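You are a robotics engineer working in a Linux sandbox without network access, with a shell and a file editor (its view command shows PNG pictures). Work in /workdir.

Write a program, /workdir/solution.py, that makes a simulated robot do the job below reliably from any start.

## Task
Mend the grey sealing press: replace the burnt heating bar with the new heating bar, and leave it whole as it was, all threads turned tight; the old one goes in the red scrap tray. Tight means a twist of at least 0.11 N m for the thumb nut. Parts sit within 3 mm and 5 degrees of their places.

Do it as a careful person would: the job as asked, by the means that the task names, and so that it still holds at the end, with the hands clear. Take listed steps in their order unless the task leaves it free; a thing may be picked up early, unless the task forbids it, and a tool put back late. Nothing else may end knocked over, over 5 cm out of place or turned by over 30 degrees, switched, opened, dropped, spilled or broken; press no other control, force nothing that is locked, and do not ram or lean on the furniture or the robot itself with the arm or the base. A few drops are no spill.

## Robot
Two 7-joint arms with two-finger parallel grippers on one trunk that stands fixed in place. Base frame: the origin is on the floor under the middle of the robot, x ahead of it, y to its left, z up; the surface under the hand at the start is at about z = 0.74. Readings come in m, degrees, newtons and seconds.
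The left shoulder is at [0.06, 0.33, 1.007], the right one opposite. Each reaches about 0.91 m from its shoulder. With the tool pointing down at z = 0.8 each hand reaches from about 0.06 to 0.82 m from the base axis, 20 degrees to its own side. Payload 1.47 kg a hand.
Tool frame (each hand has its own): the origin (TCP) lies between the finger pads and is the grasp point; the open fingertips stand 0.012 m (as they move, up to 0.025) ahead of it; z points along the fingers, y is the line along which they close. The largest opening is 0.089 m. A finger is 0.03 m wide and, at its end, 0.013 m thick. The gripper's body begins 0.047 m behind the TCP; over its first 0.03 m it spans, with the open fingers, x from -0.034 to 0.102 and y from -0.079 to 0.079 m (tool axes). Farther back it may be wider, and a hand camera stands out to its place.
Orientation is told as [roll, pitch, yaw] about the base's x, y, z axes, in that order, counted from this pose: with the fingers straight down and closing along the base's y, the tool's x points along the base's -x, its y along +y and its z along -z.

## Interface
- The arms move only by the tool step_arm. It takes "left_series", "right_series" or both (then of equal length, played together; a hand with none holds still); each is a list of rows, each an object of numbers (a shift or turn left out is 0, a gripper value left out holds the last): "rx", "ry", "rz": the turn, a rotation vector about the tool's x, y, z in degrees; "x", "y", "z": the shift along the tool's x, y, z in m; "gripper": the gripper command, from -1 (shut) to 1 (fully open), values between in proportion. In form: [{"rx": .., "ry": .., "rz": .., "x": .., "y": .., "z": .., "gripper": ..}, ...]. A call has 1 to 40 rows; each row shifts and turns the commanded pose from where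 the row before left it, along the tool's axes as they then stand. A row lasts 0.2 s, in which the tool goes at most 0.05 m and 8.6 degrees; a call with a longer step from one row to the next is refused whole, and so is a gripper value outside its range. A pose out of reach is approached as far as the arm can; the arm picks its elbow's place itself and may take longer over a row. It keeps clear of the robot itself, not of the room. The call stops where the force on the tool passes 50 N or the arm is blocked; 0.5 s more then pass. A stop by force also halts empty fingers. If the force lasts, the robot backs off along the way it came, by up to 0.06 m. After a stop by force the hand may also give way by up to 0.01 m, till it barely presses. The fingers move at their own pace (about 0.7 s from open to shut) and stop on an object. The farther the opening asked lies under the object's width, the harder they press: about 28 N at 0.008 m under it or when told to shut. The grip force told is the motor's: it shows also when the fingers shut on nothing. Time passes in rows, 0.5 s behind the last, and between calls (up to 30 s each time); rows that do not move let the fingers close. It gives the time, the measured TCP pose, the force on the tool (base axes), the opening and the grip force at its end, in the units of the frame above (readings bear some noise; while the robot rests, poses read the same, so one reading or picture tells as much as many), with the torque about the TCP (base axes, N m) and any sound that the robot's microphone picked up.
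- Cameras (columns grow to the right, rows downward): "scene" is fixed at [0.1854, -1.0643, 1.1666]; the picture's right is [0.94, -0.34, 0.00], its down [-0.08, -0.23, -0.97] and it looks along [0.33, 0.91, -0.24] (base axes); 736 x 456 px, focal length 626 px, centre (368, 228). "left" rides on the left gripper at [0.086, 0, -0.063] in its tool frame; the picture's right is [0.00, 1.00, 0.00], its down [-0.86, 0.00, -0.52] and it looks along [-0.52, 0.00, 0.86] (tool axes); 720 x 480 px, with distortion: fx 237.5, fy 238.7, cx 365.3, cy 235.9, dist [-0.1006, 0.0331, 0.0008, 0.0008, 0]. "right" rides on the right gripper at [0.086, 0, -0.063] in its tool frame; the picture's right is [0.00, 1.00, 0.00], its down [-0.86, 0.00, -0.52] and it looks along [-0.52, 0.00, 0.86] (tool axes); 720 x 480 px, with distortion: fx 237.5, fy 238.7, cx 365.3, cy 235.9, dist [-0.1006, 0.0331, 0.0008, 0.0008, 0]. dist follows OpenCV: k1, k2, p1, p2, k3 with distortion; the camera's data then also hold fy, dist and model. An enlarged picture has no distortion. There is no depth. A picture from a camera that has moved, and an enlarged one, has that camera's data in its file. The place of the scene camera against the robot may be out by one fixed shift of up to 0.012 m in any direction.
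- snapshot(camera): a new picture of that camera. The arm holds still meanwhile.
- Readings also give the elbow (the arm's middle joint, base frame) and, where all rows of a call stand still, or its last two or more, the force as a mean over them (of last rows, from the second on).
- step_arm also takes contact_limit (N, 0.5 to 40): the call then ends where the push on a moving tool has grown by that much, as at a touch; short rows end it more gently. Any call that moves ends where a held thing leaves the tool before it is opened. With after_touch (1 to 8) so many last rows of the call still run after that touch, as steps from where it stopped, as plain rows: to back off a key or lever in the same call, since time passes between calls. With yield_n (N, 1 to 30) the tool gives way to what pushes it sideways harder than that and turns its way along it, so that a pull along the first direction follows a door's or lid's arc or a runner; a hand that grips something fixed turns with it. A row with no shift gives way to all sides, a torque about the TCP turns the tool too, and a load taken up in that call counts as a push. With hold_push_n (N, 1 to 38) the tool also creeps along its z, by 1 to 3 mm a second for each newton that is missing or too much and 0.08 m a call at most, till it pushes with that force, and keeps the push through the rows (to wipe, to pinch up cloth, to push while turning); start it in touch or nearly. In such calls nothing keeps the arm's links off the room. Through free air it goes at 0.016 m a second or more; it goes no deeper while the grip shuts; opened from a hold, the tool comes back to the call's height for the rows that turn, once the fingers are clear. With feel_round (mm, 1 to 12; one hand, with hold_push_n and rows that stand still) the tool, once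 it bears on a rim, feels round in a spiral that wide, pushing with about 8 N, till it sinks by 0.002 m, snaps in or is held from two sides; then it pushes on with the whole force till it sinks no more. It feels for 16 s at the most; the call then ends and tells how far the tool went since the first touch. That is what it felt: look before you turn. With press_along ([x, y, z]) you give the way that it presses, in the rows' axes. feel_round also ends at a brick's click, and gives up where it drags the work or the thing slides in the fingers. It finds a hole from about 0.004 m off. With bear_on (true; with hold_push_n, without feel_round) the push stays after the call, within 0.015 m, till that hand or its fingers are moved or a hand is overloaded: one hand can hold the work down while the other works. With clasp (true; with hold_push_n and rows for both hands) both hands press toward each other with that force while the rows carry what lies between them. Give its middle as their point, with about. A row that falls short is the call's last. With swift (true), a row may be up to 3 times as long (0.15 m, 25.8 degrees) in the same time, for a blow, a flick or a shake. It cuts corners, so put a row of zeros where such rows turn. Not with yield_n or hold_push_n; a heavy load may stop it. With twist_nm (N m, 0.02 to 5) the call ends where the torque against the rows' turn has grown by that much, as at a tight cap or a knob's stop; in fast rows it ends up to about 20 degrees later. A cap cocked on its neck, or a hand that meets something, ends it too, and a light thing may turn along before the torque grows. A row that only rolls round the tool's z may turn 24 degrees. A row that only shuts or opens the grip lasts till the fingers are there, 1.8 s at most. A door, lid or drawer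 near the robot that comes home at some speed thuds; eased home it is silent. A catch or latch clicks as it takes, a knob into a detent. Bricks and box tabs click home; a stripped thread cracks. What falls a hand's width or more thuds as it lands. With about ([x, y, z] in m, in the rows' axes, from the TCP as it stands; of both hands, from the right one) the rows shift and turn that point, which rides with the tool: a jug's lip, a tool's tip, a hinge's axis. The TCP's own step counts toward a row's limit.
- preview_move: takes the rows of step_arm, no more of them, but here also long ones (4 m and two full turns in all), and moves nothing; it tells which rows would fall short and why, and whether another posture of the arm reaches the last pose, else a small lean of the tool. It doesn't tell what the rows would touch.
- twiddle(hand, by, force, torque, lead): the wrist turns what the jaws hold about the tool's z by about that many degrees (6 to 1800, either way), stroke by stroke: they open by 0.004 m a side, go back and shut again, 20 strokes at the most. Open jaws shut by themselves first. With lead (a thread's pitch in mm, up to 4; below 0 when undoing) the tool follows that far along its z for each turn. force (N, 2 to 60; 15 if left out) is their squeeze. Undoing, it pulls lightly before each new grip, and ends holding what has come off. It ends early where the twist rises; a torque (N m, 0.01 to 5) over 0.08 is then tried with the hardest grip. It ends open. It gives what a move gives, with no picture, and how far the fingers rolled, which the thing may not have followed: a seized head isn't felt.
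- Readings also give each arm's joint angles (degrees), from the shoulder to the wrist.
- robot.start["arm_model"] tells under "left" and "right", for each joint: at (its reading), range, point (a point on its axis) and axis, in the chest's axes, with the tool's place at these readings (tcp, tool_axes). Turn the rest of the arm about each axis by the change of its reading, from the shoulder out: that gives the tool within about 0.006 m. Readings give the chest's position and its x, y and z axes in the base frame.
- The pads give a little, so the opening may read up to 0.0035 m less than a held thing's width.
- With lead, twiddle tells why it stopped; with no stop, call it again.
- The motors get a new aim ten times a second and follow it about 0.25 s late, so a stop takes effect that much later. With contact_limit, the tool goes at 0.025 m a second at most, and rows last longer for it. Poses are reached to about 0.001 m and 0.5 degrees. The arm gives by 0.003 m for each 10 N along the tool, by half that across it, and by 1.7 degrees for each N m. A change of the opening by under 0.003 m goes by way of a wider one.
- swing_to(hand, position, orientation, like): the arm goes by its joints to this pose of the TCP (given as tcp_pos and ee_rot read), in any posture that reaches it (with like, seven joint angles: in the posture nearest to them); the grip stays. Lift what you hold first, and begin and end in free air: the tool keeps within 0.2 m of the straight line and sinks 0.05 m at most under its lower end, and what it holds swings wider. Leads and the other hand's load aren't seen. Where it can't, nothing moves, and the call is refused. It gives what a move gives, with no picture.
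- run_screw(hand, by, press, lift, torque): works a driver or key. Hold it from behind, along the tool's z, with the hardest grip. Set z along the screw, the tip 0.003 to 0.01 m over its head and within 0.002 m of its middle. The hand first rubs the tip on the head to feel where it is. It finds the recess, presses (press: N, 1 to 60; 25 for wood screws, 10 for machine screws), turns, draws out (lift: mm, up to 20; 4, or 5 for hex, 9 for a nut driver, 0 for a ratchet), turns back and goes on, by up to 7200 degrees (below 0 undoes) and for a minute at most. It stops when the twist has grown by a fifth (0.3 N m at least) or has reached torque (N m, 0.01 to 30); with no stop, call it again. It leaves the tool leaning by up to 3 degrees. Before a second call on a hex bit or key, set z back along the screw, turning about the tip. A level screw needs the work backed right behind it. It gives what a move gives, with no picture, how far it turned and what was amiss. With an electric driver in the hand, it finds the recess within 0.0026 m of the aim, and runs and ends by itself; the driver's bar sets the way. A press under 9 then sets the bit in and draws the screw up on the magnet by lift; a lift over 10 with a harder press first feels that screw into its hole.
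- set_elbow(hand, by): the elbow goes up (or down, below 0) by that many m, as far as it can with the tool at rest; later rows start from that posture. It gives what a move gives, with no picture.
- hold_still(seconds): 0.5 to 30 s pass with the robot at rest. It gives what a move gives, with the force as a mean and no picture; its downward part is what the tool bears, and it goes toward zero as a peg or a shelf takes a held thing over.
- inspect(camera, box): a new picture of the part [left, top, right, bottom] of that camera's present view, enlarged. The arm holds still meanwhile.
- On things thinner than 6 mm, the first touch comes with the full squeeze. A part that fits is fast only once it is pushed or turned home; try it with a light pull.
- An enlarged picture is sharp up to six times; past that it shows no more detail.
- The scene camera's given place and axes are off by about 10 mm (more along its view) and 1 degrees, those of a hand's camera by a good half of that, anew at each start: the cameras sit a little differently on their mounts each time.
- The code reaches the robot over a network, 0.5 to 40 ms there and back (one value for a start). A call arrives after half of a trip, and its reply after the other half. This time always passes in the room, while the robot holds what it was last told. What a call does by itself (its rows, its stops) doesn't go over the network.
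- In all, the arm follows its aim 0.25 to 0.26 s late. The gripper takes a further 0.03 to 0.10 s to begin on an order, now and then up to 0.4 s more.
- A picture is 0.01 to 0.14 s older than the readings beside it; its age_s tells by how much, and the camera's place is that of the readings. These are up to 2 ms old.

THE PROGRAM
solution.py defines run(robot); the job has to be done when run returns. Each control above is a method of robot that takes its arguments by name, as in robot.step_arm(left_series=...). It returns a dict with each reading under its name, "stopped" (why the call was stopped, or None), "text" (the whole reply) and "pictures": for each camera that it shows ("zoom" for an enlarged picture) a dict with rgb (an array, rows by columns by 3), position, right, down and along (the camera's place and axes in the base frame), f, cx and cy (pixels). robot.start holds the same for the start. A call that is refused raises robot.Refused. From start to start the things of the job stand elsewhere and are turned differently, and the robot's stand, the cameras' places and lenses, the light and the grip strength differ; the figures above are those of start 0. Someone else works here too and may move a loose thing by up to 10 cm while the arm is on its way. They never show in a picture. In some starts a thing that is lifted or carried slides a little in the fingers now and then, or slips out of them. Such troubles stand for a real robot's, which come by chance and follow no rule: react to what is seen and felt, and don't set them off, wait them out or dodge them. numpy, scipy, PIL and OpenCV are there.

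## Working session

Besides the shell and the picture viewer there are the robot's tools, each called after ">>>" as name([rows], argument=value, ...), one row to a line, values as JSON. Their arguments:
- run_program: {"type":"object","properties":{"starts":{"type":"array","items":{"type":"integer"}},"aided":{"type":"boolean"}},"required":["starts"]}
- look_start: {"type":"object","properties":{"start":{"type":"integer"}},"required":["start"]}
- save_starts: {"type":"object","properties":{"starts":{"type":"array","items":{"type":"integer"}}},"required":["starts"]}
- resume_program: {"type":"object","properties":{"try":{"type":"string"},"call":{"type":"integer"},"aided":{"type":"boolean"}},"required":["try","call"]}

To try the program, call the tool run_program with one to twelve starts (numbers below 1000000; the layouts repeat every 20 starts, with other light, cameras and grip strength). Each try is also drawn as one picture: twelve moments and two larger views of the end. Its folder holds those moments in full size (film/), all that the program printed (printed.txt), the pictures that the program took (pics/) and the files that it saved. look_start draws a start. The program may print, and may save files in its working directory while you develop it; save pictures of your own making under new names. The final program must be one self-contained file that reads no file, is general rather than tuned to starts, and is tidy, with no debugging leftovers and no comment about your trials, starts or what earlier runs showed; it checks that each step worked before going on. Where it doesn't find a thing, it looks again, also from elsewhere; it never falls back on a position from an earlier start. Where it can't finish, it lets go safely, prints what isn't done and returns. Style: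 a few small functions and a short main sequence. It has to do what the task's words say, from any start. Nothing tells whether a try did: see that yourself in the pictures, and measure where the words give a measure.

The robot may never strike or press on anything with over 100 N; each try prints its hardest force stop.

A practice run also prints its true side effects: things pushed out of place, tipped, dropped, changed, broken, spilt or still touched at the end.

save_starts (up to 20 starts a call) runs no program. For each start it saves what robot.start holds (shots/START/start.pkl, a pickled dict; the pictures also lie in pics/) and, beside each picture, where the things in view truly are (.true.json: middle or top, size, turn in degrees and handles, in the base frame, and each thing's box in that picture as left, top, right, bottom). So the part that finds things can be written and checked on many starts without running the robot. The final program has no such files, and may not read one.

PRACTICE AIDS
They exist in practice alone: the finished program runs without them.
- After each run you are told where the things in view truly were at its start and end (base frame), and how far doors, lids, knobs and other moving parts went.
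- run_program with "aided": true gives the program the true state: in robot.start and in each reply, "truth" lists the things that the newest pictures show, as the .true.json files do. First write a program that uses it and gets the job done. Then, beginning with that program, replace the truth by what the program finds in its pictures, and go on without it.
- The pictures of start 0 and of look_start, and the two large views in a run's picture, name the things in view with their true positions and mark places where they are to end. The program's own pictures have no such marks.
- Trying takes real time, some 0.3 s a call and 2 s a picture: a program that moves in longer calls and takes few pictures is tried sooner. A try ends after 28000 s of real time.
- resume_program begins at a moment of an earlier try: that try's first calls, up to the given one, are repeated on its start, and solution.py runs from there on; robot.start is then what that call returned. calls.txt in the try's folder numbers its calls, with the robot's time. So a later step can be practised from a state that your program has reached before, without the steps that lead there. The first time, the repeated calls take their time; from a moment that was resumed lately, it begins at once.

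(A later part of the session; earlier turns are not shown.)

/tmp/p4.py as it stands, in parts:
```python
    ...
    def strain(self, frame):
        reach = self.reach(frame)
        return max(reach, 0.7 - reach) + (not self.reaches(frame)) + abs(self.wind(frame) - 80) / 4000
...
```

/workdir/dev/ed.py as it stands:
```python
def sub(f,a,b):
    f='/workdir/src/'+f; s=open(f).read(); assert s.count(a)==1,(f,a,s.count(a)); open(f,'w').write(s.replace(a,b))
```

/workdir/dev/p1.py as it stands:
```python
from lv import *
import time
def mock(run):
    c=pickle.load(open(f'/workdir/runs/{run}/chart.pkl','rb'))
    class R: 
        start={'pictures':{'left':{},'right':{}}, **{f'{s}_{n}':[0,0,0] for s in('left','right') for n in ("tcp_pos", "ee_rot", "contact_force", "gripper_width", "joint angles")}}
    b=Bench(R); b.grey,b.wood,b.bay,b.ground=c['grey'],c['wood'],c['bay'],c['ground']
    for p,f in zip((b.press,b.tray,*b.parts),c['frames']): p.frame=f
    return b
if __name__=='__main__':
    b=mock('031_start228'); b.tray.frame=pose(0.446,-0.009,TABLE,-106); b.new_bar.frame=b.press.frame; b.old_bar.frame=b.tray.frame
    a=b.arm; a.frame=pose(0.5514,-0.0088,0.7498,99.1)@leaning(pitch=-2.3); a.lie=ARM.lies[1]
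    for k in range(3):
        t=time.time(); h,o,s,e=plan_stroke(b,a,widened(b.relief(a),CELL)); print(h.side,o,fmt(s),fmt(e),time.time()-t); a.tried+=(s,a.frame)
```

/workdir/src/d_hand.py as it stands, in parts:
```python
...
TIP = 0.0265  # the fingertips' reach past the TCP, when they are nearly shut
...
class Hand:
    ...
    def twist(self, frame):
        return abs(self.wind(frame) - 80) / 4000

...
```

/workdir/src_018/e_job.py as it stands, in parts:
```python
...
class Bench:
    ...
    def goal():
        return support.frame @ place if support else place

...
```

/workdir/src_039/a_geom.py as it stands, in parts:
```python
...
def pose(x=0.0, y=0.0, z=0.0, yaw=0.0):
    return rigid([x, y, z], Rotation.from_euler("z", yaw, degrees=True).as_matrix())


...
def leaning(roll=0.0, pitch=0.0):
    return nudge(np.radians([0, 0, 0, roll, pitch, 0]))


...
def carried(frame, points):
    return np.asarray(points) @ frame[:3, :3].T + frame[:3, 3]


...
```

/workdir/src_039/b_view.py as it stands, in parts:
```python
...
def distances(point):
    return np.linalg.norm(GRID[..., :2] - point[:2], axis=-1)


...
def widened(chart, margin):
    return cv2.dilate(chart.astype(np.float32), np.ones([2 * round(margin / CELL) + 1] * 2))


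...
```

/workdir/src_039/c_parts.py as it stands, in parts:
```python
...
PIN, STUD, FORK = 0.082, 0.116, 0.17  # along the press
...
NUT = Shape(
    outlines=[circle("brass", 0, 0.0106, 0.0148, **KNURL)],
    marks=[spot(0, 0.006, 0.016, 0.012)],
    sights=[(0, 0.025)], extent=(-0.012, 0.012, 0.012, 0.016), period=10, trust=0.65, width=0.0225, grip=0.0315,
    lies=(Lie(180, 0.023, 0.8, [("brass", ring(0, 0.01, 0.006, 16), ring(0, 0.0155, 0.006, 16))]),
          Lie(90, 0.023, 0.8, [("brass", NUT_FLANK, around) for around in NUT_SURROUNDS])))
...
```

```bash
cd /workdir; cat -n src/e_job.py | sed -n 1,330p
```

```text
     1	
     2	
     3	# ---------------------------------------------------------------- the bench, and the room on it
     4	
     5	TALL = TABLE + 0.1  # the height to allow for things that are not known
     6	STATIONS = ((0.52, 0.2, 1.08, 0), (0.62, 0.17, 1.08, -90),  # where the left hand takes wide views; the right mirrors it
     7	            (0.47, 0.12, 1.02, 0), (0.58, 0.26, 1.04, 0))
     8	
     9	
    10	class Bench:
    11	    """The two hands, and what is known of the things before them."""
    12	
    13	    def __init__(self, robot):
    14	        self.robot = robot
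    15	        self.hands = [Hand(robot, side) for side in ("left", "right")]
    16	        self.press, self.tray = Part("press", NUTS, (BODY,)), Part("scrap tray", TRAY, (TABLE,))
    17	        self.arm = Part("press arm", ARM, (BODY + ARM_SEAT, TABLE), self.press, pose(z=ARM_SEAT))
    18	        self.nuts = [Part("thumb nut", NUT, (TABLE, BODY + NUT_LOOSE, BODY + NUT_TIGHT), self.press,
    19	                          pose(x, 0, NUT_LOOSE)) for x in (-STUD, STUD)]
    20	        self.cover = Part("cloth cover", COVER, (TABLE, BODY), self.press, pose())
    21	        self.new_bar = Part("new heating bar", NEW_BAR, (TABLE + CARD[3], TABLE, BODY), self.press, pose())
    22	        self.old_bar = Part("burnt heating bar", OLD_BAR, (TABLE + TRAY_FLOOR[3], TABLE, BODY), self.tray,
    23	                            pose(z=TRAY_FLOOR[3]))
    24	        self.parts = [self.arm, *self.nuts, self.cover, self.new_bar, self.old_bar]
    25	        self.views = {}
    26	        self.grey = self.wood = self.bay = self.ground = None  # charts of the table
    27	
    28	    def station(self, hand, number):
    29	        x, y, z, yaw = STATIONS[number]
    30	        return pose(x, y * hand.sign, z, yaw * hand.sign)
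    31	
    32	    def survey(self, number):
    33	        """Wide views from both hands, kept until they are found to be out of date."""
    34	        if number not in self.views:
    35	            for hand in sorted(self.hands, key=lambda hand: hand.pose[2, 3]):
    36	                hand.travel(self.station(hand, number))
    37	                hand.rest()
    38	            self.views[number] = [hand.view(WIDE_BOX) for hand in self.hands]
    39	        return self.views[number]
    40	
    41	    def make_way(self, hand):
    42	        for other in self.hands:
    43	            if other is not hand or (abs(hand.joints[2]) > 45 and not hand.part):
    44	                other.withdraw()
    45	
    46	    def chart_table(self):
    47	        """Chart the bare table and the press's own bay, which ends at a yellow line; anything else may be tall."""
    48	        views, x, y = self.survey(0), GRID[..., 0], GRID[..., 1]
    49	        self.grey, self.wood = bare_table(views)
    50	        if self.grey.mean() < 0.05:
    51	            raise Trouble("the cameras do not make out the bench")
    52	        yellow = np.median(mean_shade("brass", views, GRID + UP * TABLE), axis=0) * (y[0] > 0)
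    53	        self.bay = y < y[0, yellow.argmax()] + 0.01
    54	        front, right = GRID[self.grey].min(axis=0)[:2]
    55	        self.grey |= self.bay & (y > right) & (x > front + 0.015) & (x < self.press.frame[0, 3])
    56	        flat = self.grey | self.wood | (x < front)
    57	        for part, margin in ((self.press, 0.07), (self.tray, 0)):
    58	            flat |= widened(covered(corners(part.frame, part.shape.extent)), margin) > 0
    59	        self.ground = np.where(widened(flat, 0.02), TABLE, TALL)
    60	        self.ground[covered(corners(self.new_bar.frame, CARD))] = TABLE + CARD[3]
    61	
    62	    def strike_off(self, frame):
    63	        """Note that a place is not the bare table that it was."""
    64	        for chart in (self.grey, self.wood):
    65	            chart[distances(frame[:, 3]) < 0.03] = False
    66	
    67	    def lookalikes(self, part):
    68	        """The frames of the other parts that might be taken for a part."""
    69	        strips = (self.cover, self.new_bar, self.old_bar)
    70	        if part in strips:
    71	            return [other.frame for other in strips if other is not part and not other.aloft()]
    72	        return [other.frame for other in self.nuts if other is not part and part in self.nuts]
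    73	
    74	    def relief(self, without, unknown=TALL):
    75	        """A chart of how high everything but one part stands."""
    76	        chart = np.where(self.ground == TALL, unknown, self.ground)
    77	        for extent in (TRAY.extent, TRAY_FLOOR):
    78	            chart[covered(corners(self.tray.frame, extent))] = TABLE + extent[3]
    79	        blocks = [(self.press.frame, extent) for extent in PRESS_BLOCKS]
    80	        blocks += [(part.frame, part.shape.extent) for part in self.parts if part is not without]
    81	        for frame, extent in blocks:
    82	            chart = np.maximum(chart, covered(corners(frame, extent)) * (frame[2, 3] + extent[3]))
    83	        return chart
    84	
    85	
    86	def crowding(relief, frames, points):
    87	    """How many of its points lie inside something, for a frame or for each in an array of frames."""
    88	    points = points @ np.swapaxes(frames[..., :3, :3], -1, -2) + frames[..., None, :3, 3]
    89	    return np.sum(read_off(relief, points) > points[..., 2] + 0.004, axis=-1)
    90	
    91	
    92	def choose_parking(bench, part, start, hands):
    93	    """A frame near a start where one of some hands can lay a part down, and it is easy to take up again."""
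    94	    shape, relief = part.shape, bench.relief(part)
    95	    free = (relief == TABLE) & ((bench.grey | bench.wood) if part is bench.arm else widened(bench.grey, 0.006) > 0)
    96	    for other in bench.parts:
    97	        if other is not part and other.parking is not None:
    98	            free &= ~covered(corners(other.parking, other.shape.extent))
    99	    room, underside = clearance(free), gripper_underside(shape.width + 0.02)
   100	    needs = ((room - 0.004, np.vstack([shape.flanks(), underside[underside[:, 2] == -0.017]])),
   101	             (clearance(relief < TABLE + 0.035) - 0.006, underside[np.abs(underside[:, 1]) == KNUCKLE]))
   102	    at_hand, handy = (np.any([hand.span(GRID) < REACH - 0.02 for hand in group], axis=0)
   103	                      for group in (hands, in_reach(bench.hands, part.seat())))
   104	    allowed = at_hand & (widened(~bench.bay, 0.1) == 0) & (distances(carried(bench.press.frame, [FORK, 0, 0])) > 0.13)
   105	    x, front = GRID[..., 0], GRID[bench.grey][:, 0].min()
   106	    cost = distances(start[:, 3]) + 8 * np.maximum(x - 0.62, 0) + 4 * np.maximum(front + 0.1 - x, 0) + 2 * ~handy
   107	
   108	    def score(yaw):
   109	        turn = pose(yaw=yaw)
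   110	        spares = np.array([spare for chart, points in needs for spare in shifted(chart, carried(turn, points))])
   111	        twist = max(abs(hand.wind(turn) - hand.wind(start)) for hand in hands)
   112	        merit = 15 * np.minimum(spares.min(axis=0), 0.025) - np.sum(spares < 0, axis=0) - cost - (twist / 400) ** 2
   113	        return np.where(allowed & free, merit, -np.inf)
   114	
   115	    merit, frame = best_frame(score, range(0, 360, 5), TABLE)
   116	    if merit == -np.inf:
   117	        raise Trouble(f"there is no room to lay the {part.name} down")
   118	    return frame
   119	
   120	
   121	def in_reach(hands, frame):
   122	    """The hands that reach a frame with ease, or else the nearest."""
   123	    return [hand for hand in hands if hand.reach(frame) < REACH] or [min(hands, key=lambda hand: hand.reach(frame))]
   124	
   125	
   126	# ---------------------------------------------------------------- finding things
   127	
   128	LOOSE = (0.01, 0.01, 0.003, 1, 1, 5)  # by how much a part may be off from a guess, in m and degrees
   129	FLAT = (0.01, 0.01, 0, 0, 0, 5)
   130	IN_FINGERS = (0.001, 0.0005, 0.006, 0.3, 0.3, 0.5)
   131	FALLEN_LEVELS = (TABLE, TABLE + 0.012, TABLE + 0.03, BODY, BODY + 0.012)
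   132	
   133	
   134	def odds(bench, part, z, barred):
   135	    """A chart that favours places near a part's last one, and rules out those where it can't be."""
   136	    chart = -sum(distances(frame[:, 3]) < 0.02 for frame in barred if abs(frame[2, 3] - z) < 0.02)
   137	    if part.frame is None:
   138	        return chart
   139	    if part.support:
   140	        buried = -widened(-bench.relief(part), CELL) > z + 0.008
   141	        afloat = widened(bench.relief(part, TABLE), part.shape.extent[1] / 2) < z - 0.02
   142	        taken = sum(distances(frame[:, 3]) < 0.016 + part.shape.extent[1] / 4 for frame in bench.lookalikes(part))
   143	        chart = chart - (buried | afloat) - taken
   144	    return chart - np.interp(distances(part.frame[:, 3]), (0, 0.11, 0.22, 1), (0, 0.04, 0.28, 0.5))
   145	
   146	
   147	def candidates(bench, part, views, fallen, barred):
   148	    """For each way in which a part may stand or lie, its best score and place in wide views."""
   149	    for lie in part.shape.lies if fallen else [None]:
   150	        for z in FALLEN_LEVELS if fallen else part.levels[:1] if part.frame is None else part.levels:
   151	            marks, contrast = (lie.marks, lie.contrast) if lie else (part.shape.marks, 1)
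   152	            yield *search(marks, part.shape.period, views, z, odds(bench, part, z, barred), contrast), lie
   153	
   154	
   155	def likeliest(bench, part, views, fallen):
   156	    """The two frames at which wide views show a part best, upright or fallen, each with its lie."""
   157	    barred = []
   158	    for _ in range(2):
   159	        score, frame, lie = max(candidates(bench, part, views, fallen, barred), key=lambda candidate: candidate[0])
   160	        if score < 0.15:
   161	            break
   162	        if part.frame is not None:
   163	            frame = min((frame @ turn for turn in part.shape.turns()), key=lambda f: abs(between(part.frame, f)[5]))
   164	        yield frame, lie
   165	        barred.append(frame)
   166	
   167	
   168	def sightings(bench, part):
   169	    """Where something like a part stands, lies or leans, as seen from one station after another."""
   170	    for number in range(len(STATIONS)):
   171	        views = bench.survey(number)
   172	        yield from likeliest(bench, part, views, False)
   173	        if part.support and part.frame is not None:
   174	            yield from likeliest(bench, part, views, True)
   175	            yield from ((frame, part.shape.lies[0]) for frame, _ in likeliest(bench, part, views, False))
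   176	    raise Trouble(f"the {part.name} is not to be found")
   177	
   178	
   179	def grasp_for(hands, shape, *frames):
   180	    """The hand that gets at a part most easily at all of these frames, and its upright pose for the first of them."""
   181	    def grasps(hand, frame):
   182	        return sorted((levelled(frame) @ turn @ pose(z=shape.grip) for turn in shape.turns()), key=hand.strain)
   183	
   184	    hand = min(hands, key=lambda hand: max(hand.strain(grasps(hand, frame)[0]) for frame in frames))
   185	    return hand, grasps(hand, frames[0])[0]
   186	
   187	
   188	def viewpoints(hand, shape, frame, height):
   189	    """Poses for looking along a part: from the nearer side, from above and from the farther side."""
   190	    grasp = grasp_for([hand], shape, frame)[1]
   191	    above = hand.nearest(pose(*grasp[:2, 3], height, yaw_of(grasp)) @ pose(shape.sights[0][0] + 0.056))
   192	    near, far = sorted((above @ pose(y=side * 0.06) for side in (-1, 1)), key=hand.reach)
   193	    return hand.nearest(near), above, hand.nearest(far)
   194	
   195	
   196	def look(bench, hand, shape, frame, sights, places):
   197	    bench.make_way(hand)
   198	    views = []
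   199	    for viewpoint in places:
   200	        hand.travel(viewpoint)
   201	        views += hand.close_views(shape, frame, sights)
   202	    return views
   203	
   204	
   205	def inspect(bench, hand, part, guess):
   206	    """The exact frame of a part that stands upright near a guess, or None."""
   207	    shape = part.shape
   208	    views = look(bench, hand, shape, guess, shape.sights, viewpoints(hand, shape, guess, TRAVEL)[:2])
   209	    frame = best_fit(shape.outlines, views, guess, FLAT if part is bench.press else LOOSE)
   210	    level = pose(*frame[:2, 3], min(part.levels, key=lambda z: abs(z - frame[2, 3])), yaw_of(frame))
   211	    if shape.misfit(frame, level) < 0.002:
   212	        frame = fit(shape.outlines, views, level, FLAT, 0.002)
   213	    if shape is NUT and roughness(views, frame @ pose(z=shape.extent[3]), 0.007) > 0.05:  # only its top is plain
   214	        return None
   215	    return frame if frame[2, 3] > TABLE - 0.004 and agreement(shape.outlines, frame, views) > shape.trust else None
   216	
   217	
   218	def peer(bench, hand, part, guess):
   219	    """The frame and the lie of a part that lies anyhow near a guess; the lie is None where it isn't there."""
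   220	    shape, spine, relief = part.shape, part.shape.spine(), -widened(-bench.relief(part, TABLE), CELL)
   221	    places = viewpoints(hand, shape, guess, TRAVEL + 0.03)
   222	    views = look(bench, hand, shape, guess, [(0, shape.extent[1] + 0.03)], places)
   223	    best = 0.75, guess, None
   224	    for lie, yaw in itertools.product(shape.lies, (0, 180)):
   225	        score, frame = home_in(lie.marks, views, guess @ pose(yaw=yaw), -spine[0, 0])
   226	        gaps = carried(frame, spine)[:, 2] - read_off(relief, carried(frame, spine))
   227	        if score / lie.contrast > best[0] and np.mean(gaps < -0.008) < 0.6:
   228	            frame = pose(z=-gaps.min() * (0 < gaps.min() < 0.016)) @ frame  # it must rest on something
   229	            best = score / lie.contrast, frame if shape is not NUT else levelled(frame), lie
   230	    return best[1:]
   231	
   232	
   233	def locate(bench, part, hands, *goals):
   234	    """Find a part where it was last seen, or else anywhere; returns the hand that found it."""
   235	    bench.views.clear()
   236	    for guess, lie in itertools.chain([(part.frame, part.lie)], part.raked, sightings(bench, part)):
   237	        hand = grasp_for(hands, part.shape, guess, *goals)[0]
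   238	        if lie or hand.reach(guess) > REACH:
   239	            hand = grasp_for(bench.hands, part.shape, guess)[0]
   240	        if lie:
   241	            guess, lie = peer(bench, hand, part, guess)
   242	            if not lie:
   243	                continue
   244	        frame = inspect(bench, hand, part, guess)
   245	        if any(part.shape.misfit(guess if frame is None else frame, other) < 0.009 + part.shape.extent[1] / 4
   246	               for other in bench.lookalikes(part)):
   247	            continue
   248	        if frame is not None:
   249	            if part is not bench.press or part.shape.misfit(frame, part.frame) > part.shape.play:
   250	                part.frame, part.lie = frame, None
   251	            return hand
   252	        if lie:
   253	            part.frame, part.lie = guess, lie
   254	            return hand
   255	
   256	
   257	# ---------------------------------------------------------------- picking up and putting down
   258	
   259	def close_in(hand, grasp, slack):
   260	    """Go the last way to a grasp, by touch; the fingers may come to rest a little short of it."""
   261	    if hand.slide(grasp, pace=0.004, contact_limit=6):
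   262	        if between(grasp, hand.pose)[2] > slack:
   263	            raise Trouble("the fingers met something on their way")
   264	        hand.go(hand.aim @ pose(z=0.002))
   265	
   266	
   267	def reach_down(hand, grasp, opening):
   268	    hand.travel(grasp)
   269	    hand.grip(opening)
   270	    hand.go(pose(z=0.025) @ grasp, pace=0.01, contact_limit=10)
   271	    hand.settle(pose(z=0.025) @ grasp, 0.001)
   272	    close_in(hand, grasp, 0.005)
   273	
   274	
   275	def lift(hand):
   276	    hand.go(pose(z=0.02) @ hand.aim, pace=0.003, contact_limit=14)
   277	
   278	
   279	def let_go(hand):
   280	    hand.part = None
   281	    if hand.width < OPEN - 0.005:
   282	        hand.grip(min(OPEN, max(hand.width + 0.012, 0.025)))
   283	    hand.rise()
   284	    hand.grip(OPEN)
   285	
   286	
   287	def pick(bench, hand, part, grasp):
   288	    """Take a part from where it was just seen, and lift it off its seat."""
   289	    bench.make_way(hand)
   290	    if part in bench.nuts and not part.lie and any(apart(part.frame, nut.seat()) < 0.005 for nut in bench.nuts):
   291	        unscrew(hand, part)
   292	        hand.hold(part, hand.aim @ pose(z=BODY + NUT_LOOSE - NUT_GRIP))
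   293	    else:
   294	        part.tried, part.raked = (*part.tried, grasp), ()
   295	        reach_down(hand, grasp, part.opening())
   296	        hand.shut_on(part)
   297	        hand.hold(part, part.frame)
   298	    lift(hand)
   299	    part.tried = ()
   300	
   301	
   302	def carry(bench, hand, target):
   303	    """Take the held part to above a pose of the hand, no higher than it needs to clear what lies on the way."""
   304	    path = [hand.aim]
   305	    for station in hand.route(target):
   306	        path += stages(path[-1], station, 0.02, 7)
   307	    shape, relief = hand.part.shape, widened(bench.relief(hand.part), 0.026)
   308	    lowest = np.vstack([carried(hand.held, shape.spine() - 0.12 * shape.extent[1] * UP), gripper_underside(0)])
   309	    rises = [np.max(read_off(relief, points) - points[:, 2]) + 0.014 for points in (carried(at, lowest) for at in path)]
   310	    heights = np.pad([at[2, 3] + rise for at, rise in zip(path, rises)], 1, "edge")
   311	    heights = np.max([heights[:-2], heights[1:-1], heights[2:]], axis=0)
   312	    hand.go(*(pose(z=z - at[2, 3]) @ at for at, z in zip(path, heights)), pace=0.025)
   313	
   314	
   315	def put(bench, hand, goal, seated=False):
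   316	    """Lower the held part to a frame, by sight and then by touch, and let go of it there."""
   317	    part, shape, relief = hand.part, hand.part.shape, widened(bench.relief(hand.part), 0.01)
   318	
   319	    def trouble(frame):
   320	        at = frame @ np.linalg.inv(hand.held)
   321	        return (hand.strain(at) + abs(hand.wind(at) - hand.wind(hand.aim)) / 3000
   322	                + 0.02 * crowding(relief, at, gripper_underside(hand.width)))
   323	
   324	    goal = min((goal @ turn for turn in shape.turns()), key=trouble)
   325	    clear = pose(z=0.035 if shape is ARM else 0.02)
   326	    carry(bench, hand, goal @ np.linalg.inv(hand.held))
   327	    if hand.slide(clear @ goal @ np.linalg.inv(hand.held), pace=0.01, contact_limit=6):
   328	        bench.strike_off(goal)
   329	        part.tried += (hand.pose,)
   330	        if seated or len(part.tried) < 3:  # a part that touches early everywhere hangs askew, and is down
```

```bash
cd /workdir; cat -n src/e_job.py | sed -n 330,700p
```

```text
   330	        if seated or len(part.tried) < 3:  # a part that touches early everywhere hangs askew, and is down
   331	            raise Trouble(f"something is in the way of the {part.name}")
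   332	    if seated:
   333	        views = hand.close_views(shape, hand.pose @ hand.held, shape.sights)
   334	        frame = best_fit(shape.outlines, views, hand.pose @ hand.held, IN_FINGERS)
   335	        if agreement(shape.outlines, frame, views) < 0.6:
   336	            raise Trouble(f"the {part.name} has shifted in the fingers")
   337	        hand.held = np.linalg.inv(hand.pose) @ frame
   338	        hand.settle(clear @ goal @ np.linalg.inv(hand.held))
   339	    target = goal @ np.linalg.inv(hand.held)
   340	    touched = hand.slide(pose(z=-0.012) @ target, pace=0.002, contact_limit=4)
   341	    for feeling in ({}, {"feel_round": 4}):  # a light push first; if that is not enough, feel for the hole
   342	        if seated and shape is not ARM and hand.pose[2, 3] > target[2, 3] + 0.002:
   343	            hand.play([np.zeros(6)] * 8, hold_push_n=4, **feeling)
   344	    if seated and (not touched or hand.pose[2, 3] > target[2, 3] + (0.008 if shape is ARM else 0.003)):
   345	        raise Trouble(f"the {part.name} does not go down into its place")
   346	    part.frame = goal
   347	    let_go(hand)
   348	
   349	
   350	def lay_down(bench, hand):
   351	    """Lay the held part on free table nearby; a part that is only to wait may wait there."""
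   352	    place = choose_parking(bench, hand.part, levelled(hand.aim @ hand.held), [hand])
   353	    if hand.part.parking is not None:
   354	        hand.part.parking = place
   355	    put(bench, hand, place)
   356	
   357	
   358	# ---------------------------------------------------------------- the thumb nuts
   359	
   360	STROKE, STROKE_RISE = 130, 0.00029  # degrees, and what the thread gives for them
   361	NUT_GRIP = BODY + 0.0395  # the TCP's height at a nut on its stud: the fingertips just clear the cover
   362	
   363	
   364	def stroke_ends(hand, nut):
   365	    """The hand's poses at a nut on its stud, turned fully clockwise and fully anticlockwise."""
   366	    return [pose(*nut.frame[:2, 3], NUT_GRIP, 75 * hand.sign + way * STROKE / 2) for way in (-1, 1)]
   367	
   368	
   369	def grip_nut(hand, nut, at):
   370	    if hand.width < 0.028:
   371	        hand.grip(0.031)
   372	    hand.go(at, roll=19)
   373	    hand.shut_on(nut)
   374	
   375	
   376	def comes_free(hand):
   377	    """Pull lightly on what is gripped."""
   378	    here = hand.aim
   379	    hand.play([np.r_[0.002 * UP, 0, 0, 0]] * 2 + [np.zeros(6)] * 3)
   380	    if hand.force[2] > -2.5 and hand.pose[2, 3] > here[2, 3] + 0.002:
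   381	        return True
   382	    hand.go(here)
   383	    return False
   384	
   385	
   386	def unscrew(hand, nut):
   387	    """Turn a nut till it is off its thread, and keep hold of it."""
   388	    start, end = stroke_ends(hand, nut)
   389	    reach_down(hand, start, 0.035)
   390	    hand.settle(start)
   391	    for count in range(30):
   392	        grip_nut(hand, nut, start)
   393	        hand.go(end, roll=15)
   394	        if nut.frame[2, 3] + (count + 3) * STROKE_RISE > BODY + NUT_LOOSE and comes_free(hand):
   395	            return
   396	    raise Trouble("the thumb nut does not come off")
   397	
   398	
   399	def screw_down(bench, hand, nut):
   400	    """Run a nut down its stud, tighten it, and check that it bears the twist and sits low."""
   401	    end, start = stroke_ends(hand, nut)
   402	    reach_down(hand, pose(z=0.003) @ start, 0.035)
   403	    hand.settle(pose(z=0.003) @ start)
   404	    for count in range(30):
   405	        rise, push = (0.003, 0.0015) if count < 3 else (0, 0)  # a push starts the thread
   406	        grip_nut(hand, nut, pose(z=rise) @ start)
   407	        if push:
   408	            hand.go(pose(z=rise - push) @ start)
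   409	        if hand.slide(pose(z=rise - push) @ end, roll=12, twist_nm=0.12):
   410	            break
   411	    for _ in range(4):
   412	        grip_nut(hand, nut, start)
   413	        stopped = hand.slide(start @ pose(yaw=-60), roll=2, twist_nm=0.19)
   414	        if tight := stopped and abs(between(start, hand.pose)[5]) < np.radians(20):
   415	            break
   416	    let_go(hand)
   417	    locate(bench, nut, [hand])
   418	    if not tight or nut.frame[2, 3] > BODY + NUT_TIGHT + 0.002:
   419	        raise Trouble("the thumb nut is not tight")
   420	
   421	
   422	# ---------------------------------------------------------------- parts that have fallen
   423	
   424	MEETING = pose(0.42, 0, 0.94)  # where the hands pass a part to each other
   425	STAND_OFF = pose(z=0.18)
   426	NUT_MIDDLE = 0.008
   427	
   428	
   429	def holds(part):
   430	    """The poses of a hand that takes a part, in the part's frame, each with its drawback."""
   431	    if part.shape is not NUT:  # beside a wall, the hand takes the arm higher up, and leans to take a low part
   432	        square = pose(z=part.shape.grip)
   433	        if part.shape is ARM:
   434	            others = [(pose(z=rise) @ square, 4 * rise) for rise in (0.006, 0.012)]
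   435	        else:
   436	            others = [(pose(z=0.06 * part.opening()) @ leaning(roll=lean) @ square, 0.2)
   437	                      for lean in (-8, 8) if not part.aloft()]
   438	        yaws = range(0, 360, 180 if part.lie else part.shape.period)
   439	        return [(pose(along, yaw=yaw) @ hold, drawback + 3 * abs(along)) for hold, drawback in [(square, 0), *others]
   440	                for along, yaw in itertools.product((0, -0.02, 0.02, -0.04, 0.04), yaws)]
   441	    on_side = part.lie is not None and part.lie.roll == 90
   442	    leans, offsets = (-20, -10, 0) if part.lie else (0,), (0, -0.006, 0.006, -0.011, 0.011)
   443	    return [(pose(z=NUT_MIDDLE, yaw=yaw) @ leaning(pitch=lean) @ pose(offset, 0, NUT.grip - NUT_MIDDLE),
   444	             on_side * abs(yaw) / 60 + lean / 100 + 80 * abs(offset))
   445	            for yaw, lean, offset in itertools.product(range(-180, 180, 15), leans, offsets)]
   446	
   447	
   448	def best_hold(hands, part, frame, relief):
   449	    """The best way to take a part at a frame: how cramped it is, its drawback, the hand and its pose."""
   450	    underside = gripper_underside(part.opening())
   451	    ways = []
   452	    for hold, drawback in holds(part):
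   453	        at = frame @ hold
   454	        cramped = crowding(relief, at, underside) + 4 * part.repeats(at)
   455	        for hand in hands:
   456	            effort = drawback + hand.strain(at) + 0.9 * hand.twist(part.goal() @ hold)
   457	            ways.append((cramped + 100 * (not hand.reaches(at)), effort, hand, at))
   458	    return min(ways, key=lambda way: way[:2])
   459	
   460	
   461	def touches(part, pull):
   462	    """Poses of a hand, in a part's frame, from which to shift it by a pull, each with the fingers' opening."""
   463	    back, front, _, height = part.shape.extent
   464	    if part.shape is not ARM:  # drawn by its top; into a corner, the hand leans
   465	        yaws, rolls = (range(0, 360, 15), (0, -25, 25)) if part.shape is NUT else ((-90, 90), [0])
   466	        return [(pose(z=height - 0.005, yaw=yaw) @ leaning(roll) @ pose(offset, 0, TIP), 0)
   467	                for roll, yaw, offset in itertools.product(rolls, yaws, (-0.006, -0.012))]
   468	    tugs = [(pose(x, 0, ARM.grip, yaw), part.opening()) for x in (back + 0.035, front - 0.025) for yaw in (0, 180)]
   469	    behind = back - 0.025 if pull[0] > 0 else front + 0.025
   470	    return tugs + [(pose(behind, 0, TIP + 0.016, yaw), 0) for yaw in (-90, 90) if abs(pull[1]) < 1e-6]
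   471	
   472	
   473	def plan_stroke(bench, part, relief):
   474	    """The stroke that is likeliest to bring a part into the open: the hand, its opening, its first and last pose."""
   475	    frame, spine = levelled(part.frame), part.shape.spine()
   476	    wider, off_table = widened(relief, part.shape.extent[2] - 0.004), clearance(bench.grey | bench.wood) < 0.02
   477	    grasps, fingers = np.array([hold for hold, _ in holds(part)]), gripper_underside(part.opening())
   478	    plans = []
   479	    for pull in np.vstack([ring(0, length, 0, 16) for length in (0.015, 0.03, 0.05, 0.08, 0.12, 0.17)]):
   480	        path = np.array([frame, *stages(frame, frame @ pose(*pull), 0.004, 1)])
   481	        crossings = crowding(relief, path @ np.linalg.inv(frame) @ part.frame, spine)
   482	        trouble = (0.03 * crowding(wider, path, spine).sum() + 2 * np.maximum(crossings - crossings[0], 0).sum()
   483	                   + sum(min(crowding(chart, path[-1] @ grasps, fingers).min(), 8) for chart in (relief, wider))
   484	                   + 20 * abs(np.linalg.norm(pull) - 0.03) + 100 * read_off(off_table, path[-1, :3, 3]))
   485	        for touch, opening in touches(part, pull):
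   486	            way, underside = path @ touch, gripper_underside(opening)
   487	            blocked = 4 * crowding(relief, way, underside).max() + 0.2 * crowding(wider, way, underside).max()
   488	            cost = trouble + blocked + 4 * part.repeats(way[0]) + 20 * (1 - touch[2, 2])
   489	            plans += [(cost + 10 * max(map(hand.strain, way[[0, -1]])), hand, opening, way[0], way[-1])
   490	                      for hand in bench.hands]
   491	    return min(plans, key=lambda plan: plan[0])[1:]
   492	
   493	
   494	def rake(bench, part, relief):
   495	    """Shift a part out of a tight corner."""
   496	    hand, opening, start, end = plan_stroke(bench, part, relief)
   497	    part.tried, part.raked = (*part.tried, start), ((part.frame, part.lie),)
   498	    bench.make_way(hand)
   499	    hand.travel(start)
   500	    hand.grip(opening)
   501	    hand.go(pose(z=0.035) @ start, pace=0.01, contact_limit=6)
   502	    if hand.slide(start if part.shape is ARM else pose(z=-0.006) @ start, pace=0.002, contact_limit=3):
   503	        hand.go(pose(z=0.002 if part.shape is ARM else -0.002) @ hand.aim)
   504	    hand.grip(0)
   505	    hand.slide(rigid([*end[:2, 3], hand.aim[2, 3]], end[:3, :3]), pace=0.004, contact_limit=10)
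   506	    part.frame = pose(*(hand.pose - start)[:2, 3]) @ part.frame
   507	    hand.aim = hand.pose
   508	    hand.grip(opening)
   509	    hand.rise()
   510	    hand.grip(OPEN)
   511	
   512	
   513	def present(giver):
   514	    """Hold a long part that lies on its side or back with its top toward the other hand; returns its frame there."""
   515	    shape = giver.part.shape
   516	    if abs(giver.width - shape.width) < 0.0025:
   517	        roll, upright = 180, pose(z=shape.extent[3]) @ leaning(roll=180)
   518	    else:
   519	        roll = -90 if giver.part.lie.roll < 0 else 90
   520	        upright = pose(z=shape.width / 2) @ leaning(roll=roll) @ pose(z=-giver.width / 2)
   521	    facing = pose(yaw=180 * ((giver.held @ upright)[1, 2] * giver.sign > -0.5))
   522	    giver.travel(MEETING @ facing)
   523	    giver.go(MEETING @ leaning(roll=-giver.sign * abs(roll) / 2) @ facing)
   524	    return giver.aim @ giver.held @ upright
   525	
   526	
   527	def back_off(hand):
   528	    hand.part = None
   529	    hand.grip(min(OPEN, hand.width + 0.02))
   530	    hand.go(hand.aim @ STAND_OFF, levelled(hand.aim @ STAND_OFF))
   531	    hand.grip(OPEN)
   532	    hand.withdraw()
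   533	
   534	
   535	def hand_over(bench, giver):
   536	    """Pass a fallen part to the other hand, which takes it from its top; returns that hand."""
   537	    part, taker = giver.part, next(hand for hand in bench.hands if hand is not giver)
   538	    frame = present(giver)
   539	    along = between(frame, giver.aim)[0]
   540	    grasp = frame @ pose(along + (0.05 if along < 0.01 else -0.05), 0, part.shape.grip, 180 * (frame[0, 0] > 0))
   541	    taker.travel(levelled(grasp @ STAND_OFF))
   542	    taker.grip(part.shape.width + 0.03)
   543	    taker.go(grasp @ STAND_OFF, grasp @ pose(z=0.05))
   544	    part.lie = None
   545	    try:
   546	        close_in(taker, grasp, 0.008)
   547	        taker.shut_on(part)
   548	        taker.hold(part, frame)
   549	    finally:
   550	        keeper, other = (taker, giver) if taker.part else (giver, taker)
   551	        back_off(other)
   552	        keeper.go(levelled(keeper.aim))
   553	    return taker
   554	
   555	
   556	def lay_aside(bench, hand, part):
   557	    """Lay the held part on free table; one that has fallen is turned toward upright on the way."""
   558	    if part.lie and part.shape is NUT:
   559	        lean = -np.degrees(np.arcsin(hand.aim[2, 0]))
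   560	        middle = carried(hand.held, NUT_MIDDLE * UP)
   561	        hand.held = pose(*middle) @ leaning(pitch=-min(lean + 70, 60)) @ pose(z=-NUT_MIDDLE)
   562	    elif part.lie and part is not bench.old_bar and part.frame[2, 3] < TABLE + 0.015:
   563	        if min(part.frame[2, 2], hand.held[2, 2]) > 0.997:  # it lay flat, and is held square
   564	            hand = hand_over(bench, hand)
   565	    lay_down(bench, hand)
   566	
   567	
   568	# ---------------------------------------------------------------- the job
   569	
   570	ATTEMPTS, SHIFTS = 8, 8
   571	
   572	
   573	def move(bench, part):
   574	    """Bring a part to its goal, from wherever and however it lies; returns the hand that saw it there."""
   575	    support = part.support if part.parking is None else None
   576	    seated = support is bench.press
   577	    within = 0.028 if not seated else 0.003 if part is bench.arm else 0.007
   578	    for _ in range(SHIFTS):
   579	        if support is bench.tray:
   580	            locate(bench, support, bench.hands)
   581	        hand = locate(bench, part, bench.hands, part.goal())
   582	        upright = not part.lie or support is bench.tray
   583	        down = not support or carried(part.frame, part.shape.spine())[:, 2].max() < part.seat()[2, 3] + within / 3
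   584	        if upright and down and part.shape.misfit(part.frame, part.goal()) < within:
   585	            return hand
   586	        if upright and seated and not part.aloft():
   587	            locate(bench, support, [hand])
   588	            hand = locate(bench, part, bench.hands, part.goal())
   589	        shift(bench, hand, part, seated)
   590	    raise Trouble(f"the {part.name} is not in its place")
   591	
   592	
   593	def shift(bench, hand, part, seated):
   594	    """Take a part to its goal where that can be done in one go, or else to where it is easier to take."""
   595	    relief = widened(bench.relief(part), CELL)
   596	    cramped, _, _, grasp = best_hold([hand], part, part.frame, relief)
   597	    square = not part.lie and grasp[:3, 2] @ part.frame[:3, 2] > 0.99
   598	    direct = (square or part is bench.old_bar) and not (seated and part.aloft())
   599	    if direct and (part.aloft() or not cramped) and hand.reaches(part.frame) and hand.reaches(part.goal()):
   600	        pick(bench, hand, part, grasp)
   601	        put(bench, hand, part.goal(), seated)
   602	        return
   603	    cramped, _, hand, grasp = best_hold(bench.hands, part, part.frame, relief)
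   604	    stuck = any(apart(frame, part.frame) < 0.005 for frame, _ in part.raked)
   605	    if cramped and not stuck and not part.aloft():
   606	        rake(bench, part, relief)
   607	    else:
   608	        pick(bench, hand, part, grasp)
   609	        lay_aside(bench, hand, part)
   610	
   611	
   612	def empty_hands(bench):
   613	    """Take the fingers off the work, and lay aside what a hand still holds."""
   614	    for hand in sorted(bench.hands, key=lambda hand: hand.part is not None):
   615	        if hand.part:
   616	            bench.make_way(hand)
   617	            lift(hand)
   618	            lay_down(bench, hand)
   619	        let_go(hand)
   620	
   621	
   622	def persist(step, bench, *arguments):
   623	    """Do a step, starting it afresh where it goes wrong."""
   624	    for attempt in range(ATTEMPTS):
   625	        try:
   626	            if attempt:
   627	                empty_hands(bench)
   628	            return step(bench, *arguments)
   629	        except (Trouble, bench.robot.Refused) as trouble:
   630	            if attempt == ATTEMPTS - 1:
   631	                raise
   632	            print(f"{trouble}; trying again")
   633	
   634	
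   635	def note_press(bench):
   636	    """Note where the parts are that are still on the press."""
   637	    for nut in bench.nuts:
   638	        nut.frame = nut.seat() @ pose(z=NUT_TIGHT - NUT_LOOSE)
   639	    bench.cover.frame = bench.old_bar.frame = bench.press.frame
   640	
   641	
   642	def plan_parking(bench, parts):
   643	    for part in parts:
   644	        part.parking = choose_parking(bench, part, part.frame, in_reach(bench.hands, part.frame))
   645	
   646	
   647	def look_round(bench):
   648	    """Calibrate the cameras, find the press, the new bar and the tray, and plan where to lay parts down."""
   649	    for hand in bench.hands:
   650	        hand.calibrate(bench.station(hand, 0))
   651	    bench.views.clear()
   652	    for part in (bench.arm, bench.new_bar, bench.tray):
   653	        part.frame = None
   654	        part.frame = next(sightings(bench, part))[0]
   655	    bench.press.frame = bench.arm.frame @ pose(z=-ARM_SEAT)
   656	    note_press(bench)
   657	    bench.chart_table()
   658	    plan_parking(bench, [bench.cover, bench.arm])
   659	
   660	
   661	def look_again(bench):
   662	    """With the arm off, measure where the press stands, and plan where to lay the other parts."""
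   663	    for part in (bench.tray, bench.press):
   664	        locate(bench, part, bench.hands)
   665	    note_press(bench)
   666	    plan_parking(bench, [bench.cover, *bench.nuts])
   667	
   668	
   669	def refit(bench, part, landmarks):
   670	    """Put a part on the press, whose place is told by what is uppermost on it by then."""
   671	    part.parking, bench.press.shape = None, landmarks
   672	    hand = move(bench, part)
   673	    if part.shape is NUT:
   674	        screw_down(bench, hand, part)
   675	
   676	
   677	def mend(bench):
   678	    persist(look_round, bench)
   679	    persist(move, bench, bench.arm)
   680	    persist(look_again, bench)
   681	    for part in (*bench.nuts, bench.cover, bench.old_bar):
   682	        persist(move, bench, part)
   683	    persist(refit, bench, bench.new_bar, PINS)
   684	    persist(refit, bench, bench.cover, NEW_BAR)
   685	    for nut in bench.nuts:
   686	        persist(refit, bench, nut, CLOTH)
   687	    persist(refit, bench, bench.arm, NUTS)
   688	
   689	
   690	def clear_hands(bench):
   691	    empty_hands(bench)
   692	    for hand in bench.hands:
   693	        hand.withdraw()
   694	
   695	
   696	def run(robot):
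   697	    bench = Bench(robot)
   698	    try:
   699	        mend(bench)
   700	        print("The press is mended, and the burnt bar is in the scrap tray.")
```

```bash
cd /workdir; for f in src/*.py; do diff src_039/$(basename $f) $f; done; sed -n 696,710p src/e_job.py; cat dev/x12.py; cat dev/x0.py; cat dev/ed.py
```

```text
136a137,139
>     def twist(self, frame):
>         return abs(self.wind(frame) - 80) / 4000
> 
139c142
<         return max(reach, 0.7 - reach) + (not self.reaches(frame)) + abs(self.wind(frame) - 80) / 4000
---
>         return max(reach, 0.7 - reach) + (not self.reaches(frame)) + self.twist(frame)
53c53
<         self.bay = y < y[0, yellow.argmax()]
---
>         self.bay = y < y[0, yellow.argmax()] + 0.01
104c104
<     allowed = at_hand & (widened(~bench.bay, 0.09) == 0) & (distances(carried(bench.press.frame, [FORK, 0, 0])) > 0.13)
---
>     allowed = at_hand & (widened(~bench.bay, 0.1) == 0) & (distances(carried(bench.press.frame, [FORK, 0, 0])) > 0.13)
335,336c335,337
<         if agreement(shape.outlines, frame, views) > 0.6:
<             hand.held = np.linalg.inv(hand.pose) @ frame
---
>         if agreement(shape.outlines, frame, views) < 0.6:
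>             raise Trouble(f"the {part.name} has shifted in the fingers")
>         hand.held = np.linalg.inv(hand.pose) @ frame
340,341c341,343
<     if seated and shape is not ARM and hand.pose[2, 3] > target[2, 3] + 0.002:
<         hand.play([np.zeros(6)] * 3, hold_push_n=4, feel_round=4)
---
>     for feeling in ({}, {"feel_round": 4}):  # a light push first; if that is not enough, feel for the hole
>         if seated and shape is not ARM and hand.pose[2, 3] > target[2, 3] + 0.002:
>             hand.play([np.zeros(6)] * 8, hold_push_n=4, **feeling)
434c436
<             others = [(pose(z=0.1 * part.opening()) @ leaning(roll=lean) @ square, 0.2)
---
>             others = [(pose(z=0.06 * part.opening()) @ leaning(roll=lean) @ square, 0.2)
453c455,457
<         ways += [(cramped + 100 * (not hand.reaches(at)), drawback + hand.strain(at), hand, at) for hand in hands]
---
>         for hand in hands:
>             effort = drawback + hand.strain(at) + 0.9 * hand.twist(part.goal() @ hold)
>             ways.append((cramped + 100 * (not hand.reaches(at)), effort, hand, at))
460,462c464,467
<     if part.shape is not ARM:  # drawn by its top
<         yaws = range(0, 360, 30) if part.shape is NUT else (-90, 90)
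<         return [(pose(z=TIP + height - 0.005, yaw=yaw) @ pose(back), 0) for yaw in yaws for back in (-0.006, -0.012)]
---
>     if part.shape is not ARM:  # drawn by its top; into a corner, the hand leans
>         yaws, rolls = (range(0, 360, 15), (0, -25, 25)) if part.shape is NUT else ((-90, 90), [0])
>         return [(pose(z=height - 0.005, yaw=yaw) @ leaning(roll) @ pose(offset, 0, TIP), 0)
>                 for roll, yaw, offset in itertools.product(rolls, yaws, (-0.006, -0.012))]
483,484c488,490
<             plans += [(trouble + blocked + 4 * part.repeats(way[0]) + 10 * max(map(hand.strain, way[[0, -1]])),
<                        hand, opening, way[0], way[-1]) for hand in bench.hands]
---
>             cost = trouble + blocked + 4 * part.repeats(way[0]) + 20 * (1 - touch[2, 2])
>             plans += [(cost + 10 * max(map(hand.strain, way[[0, -1]])), hand, opening, way[0], way[-1])
>                       for hand in bench.hands]
499c505
<     hand.slide(pose(*end[:2, 3], hand.aim[2, 3], yaw_of(end)), pace=0.004, contact_limit=10)
---
>     hand.slide(rigid([*end[:2, 3], hand.aim[2, 3]], end[:3, :3]), pace=0.004, contact_limit=10)
def run(robot):
    bench = Bench(robot)
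    try:
        mend(bench)
        print("The press is mended, and the burnt bar is in the scrap tray.")
    except (Trouble, robot.Refused) as trouble:
        print(f"The press is not mended: {trouble}.")
    try:
        persist(clear_hands, bench)
    except (Trouble, robot.Refused) as trouble:
        print(f"The hands are not clear: {trouble}.")

DROP = {}
CAP = 900
def dump(bench, part):
    rng = Spy.me.rng
    line = GRID[bench.bay][:, 1].max()
    corner = carried(bench.press.frame, [0.187, 0.041, 0])
    if rng.random() < 0.6: spot = pose(corner[0] - rng.uniform(0.012, 0.035), min(line + 0.008, corner[1] + rng.uniform(-0.02, 0.025)), 0.81)
    else: spot = pose(rng.uniform(0.44, corner[0] - 0.03), line + rng.uniform(-0.01, 0.01), 0.79)
    hand = locate(bench, part, bench.hands, spot)
    pick(bench, hand, part, best_hold([hand], part, part.frame, widened(bench.relief(part), CELL))[3])
    at = spot @ pose(z=NUT.grip, yaw=100)
    carry(bench, hand, at); hand.slide(at, pace=0.01, contact_limit=5)
    part.frame = hand.pose @ hand.held; let_go(hand); print('dumped', part.name, _fmt(spot))
def mend(bench):
    persist(look_round, bench); persist(move, bench, bench.arm); persist(look_again, bench)
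    part = bench.nuts[1]
    for k in range(4):
        persist(dump, bench, part)
        persist(move, bench, part); print('parked', _truth_of(part))
DROP = {}
def sub(f,a,b):
    f='/workdir/src/'+f; s=open(f).read(); assert s.count(a)==1,(f,a,s.count(a)); open(f,'w').write(s.replace(a,b))
```

```bash
cd /workdir; cp -r src src_041; cd dev; python - <<'E'
from ed import sub
sub('e_job.py',"effort = drawback + hand.strain(at) + 0.9 * hand.twist(part.goal() @ hold)","effort = drawback + hand.strain(at) + 0.9 * hand.twist(part.goal() @ hold) * (part.shape is not NUT)")
sub('e_job.py',"yellow.argmax()] + 0.01","yellow.argmax()] + 0.004")
sub('e_job.py',"widened(~bench.bay, 0.1) == 0) & (distances(carried(bench.press.frame, [FORK, 0, 0])) > 0.13)","widened(~bench.bay, 0.094) == 0) & (distances(carried(bench.press.frame, [FORK, 0, 0])) > 0.13)")
sub('e_job.py',"@ leaning(roll) @ pose(offset, 0, TIP), 0)","@ leaning(roll) @ pose(offset, 0.009 * np.sign(roll), TIP), 0)")
E
cd ..; awk 'length>120' src/*.py; cat dev/p4.py
```

```text
from p1 import *
import sys
b=mock('040_start432'); n=b.nuts[1]
b.arm.frame=pose(0.584,-0.414,TABLE,180); b.nuts[0].frame=pose(0.472,-0.102,TABLE)
n.frame=pose(0.576,0.2595,TABLE,60); n.lie=NUT.lies[1]
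for wall in (0,0.275):
    b.ground[(GRID[...,1]<wall)&(GRID[...,1]>0.2)]=TABLE
    rel=widened(b.relief(n),CELL); u=gripper_underside(0)
    r=sorted(((crowding(rel,n.frame@t,u),crowding(widened(rel,0.008),n.frame@t,u),fmt(n.frame@t)) for t,_ in touches(n,np.array([1,0,0]))))
    print(wall); [print('  ',x) for x in r[:8]]
```

```bash
cd /workdir; ls runs | tail -30; ls runs/041_start452 runs/041_start452/film; cd dev; python p4.py 2>&1 | tail -20
```

```text
039_start404
039_start405
039_start407
039_start409
039_start410
039_start412
039_start413
039_start416
039_start417
039_start418
040_start420
040_start423
040_start425
040_start426
040_start428
040_start430
040_start431
040_start432
040_start434
040_start435
040_start438
040_start439
041_start440
041_start441
041_start444
041_start452
041_start455
041_start460
041_start461
041_start472
runs/041_start452:
calls.txt
chart.pkl
film
film.png
fits.pkl
log.txt
pics
pics.pkl
printed.txt
solution.py

runs/041_start452/film:
00_0s.png
01_34s.png
02_58s.png
03_110s.png
04_137s.png
05_172s.png
06_216s.png
07_285s.png
08_376s.png
09_532s.png
10_687s.png
11_855s.png
0
   (np.int64(9), np.int64(36), '[576.  247.5 777.5] [ 0.  0. 90.]')
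   (np.int64(9), np.int64(40), '[573.  247.5 778.8] [-25.   0.  90.]')
   (np.int64(11), np.int64(31), '[579.  247.5 778.8] [25.  0. 90.]')
   (np.int64(11), np.int64(34), '[576.2 247.1 778.8] [-25.   0. 105.]')
   (np.int64(13), np.int64(35), '[579.1 247.9 777.5] [  0.   0. 105.]')
   (np.int64(14), np.int64(31), '[582.  248.7 778.8] [ 25.   0. 105.]')
   (np.int64(15), np.int64(37), '[579.4 247.6 778.8] [-25.   0. 120.]')
   (np.int64(15), np.int64(43), '[573.  253.5 778.8] [-25.   0.  90.]')
0.275
   (np.int64(3), np.int64(18), '[576.  247.5 777.5] [ 0.  0. 90.]')
   (np.int64(4), np.int64(22), '[573.  247.5 778.8] [-25.   0.  90.]')
   (np.int64(5), np.int64(23), '[576.2 247.1 778.8] [-25.   0. 105.]')
   (np.int64(6), np.int64(15), '[579.  247.5 778.8] [25.  0. 90.]')
   (np.int64(6), np.int64(24), '[579.1 247.9 777.5] [  0.   0. 105.]')
   (np.int64(6), np.int64(25), '[573.  253.5 778.8] [-25.   0.  90.]')
   (np.int64(7), np.int64(25), '[574.6 252.9 778.8] [-25.   0. 105.]')
   (np.int64(7), np.int64(26), '[579.4 247.6 778.8] [-25.   0. 120.]')
```

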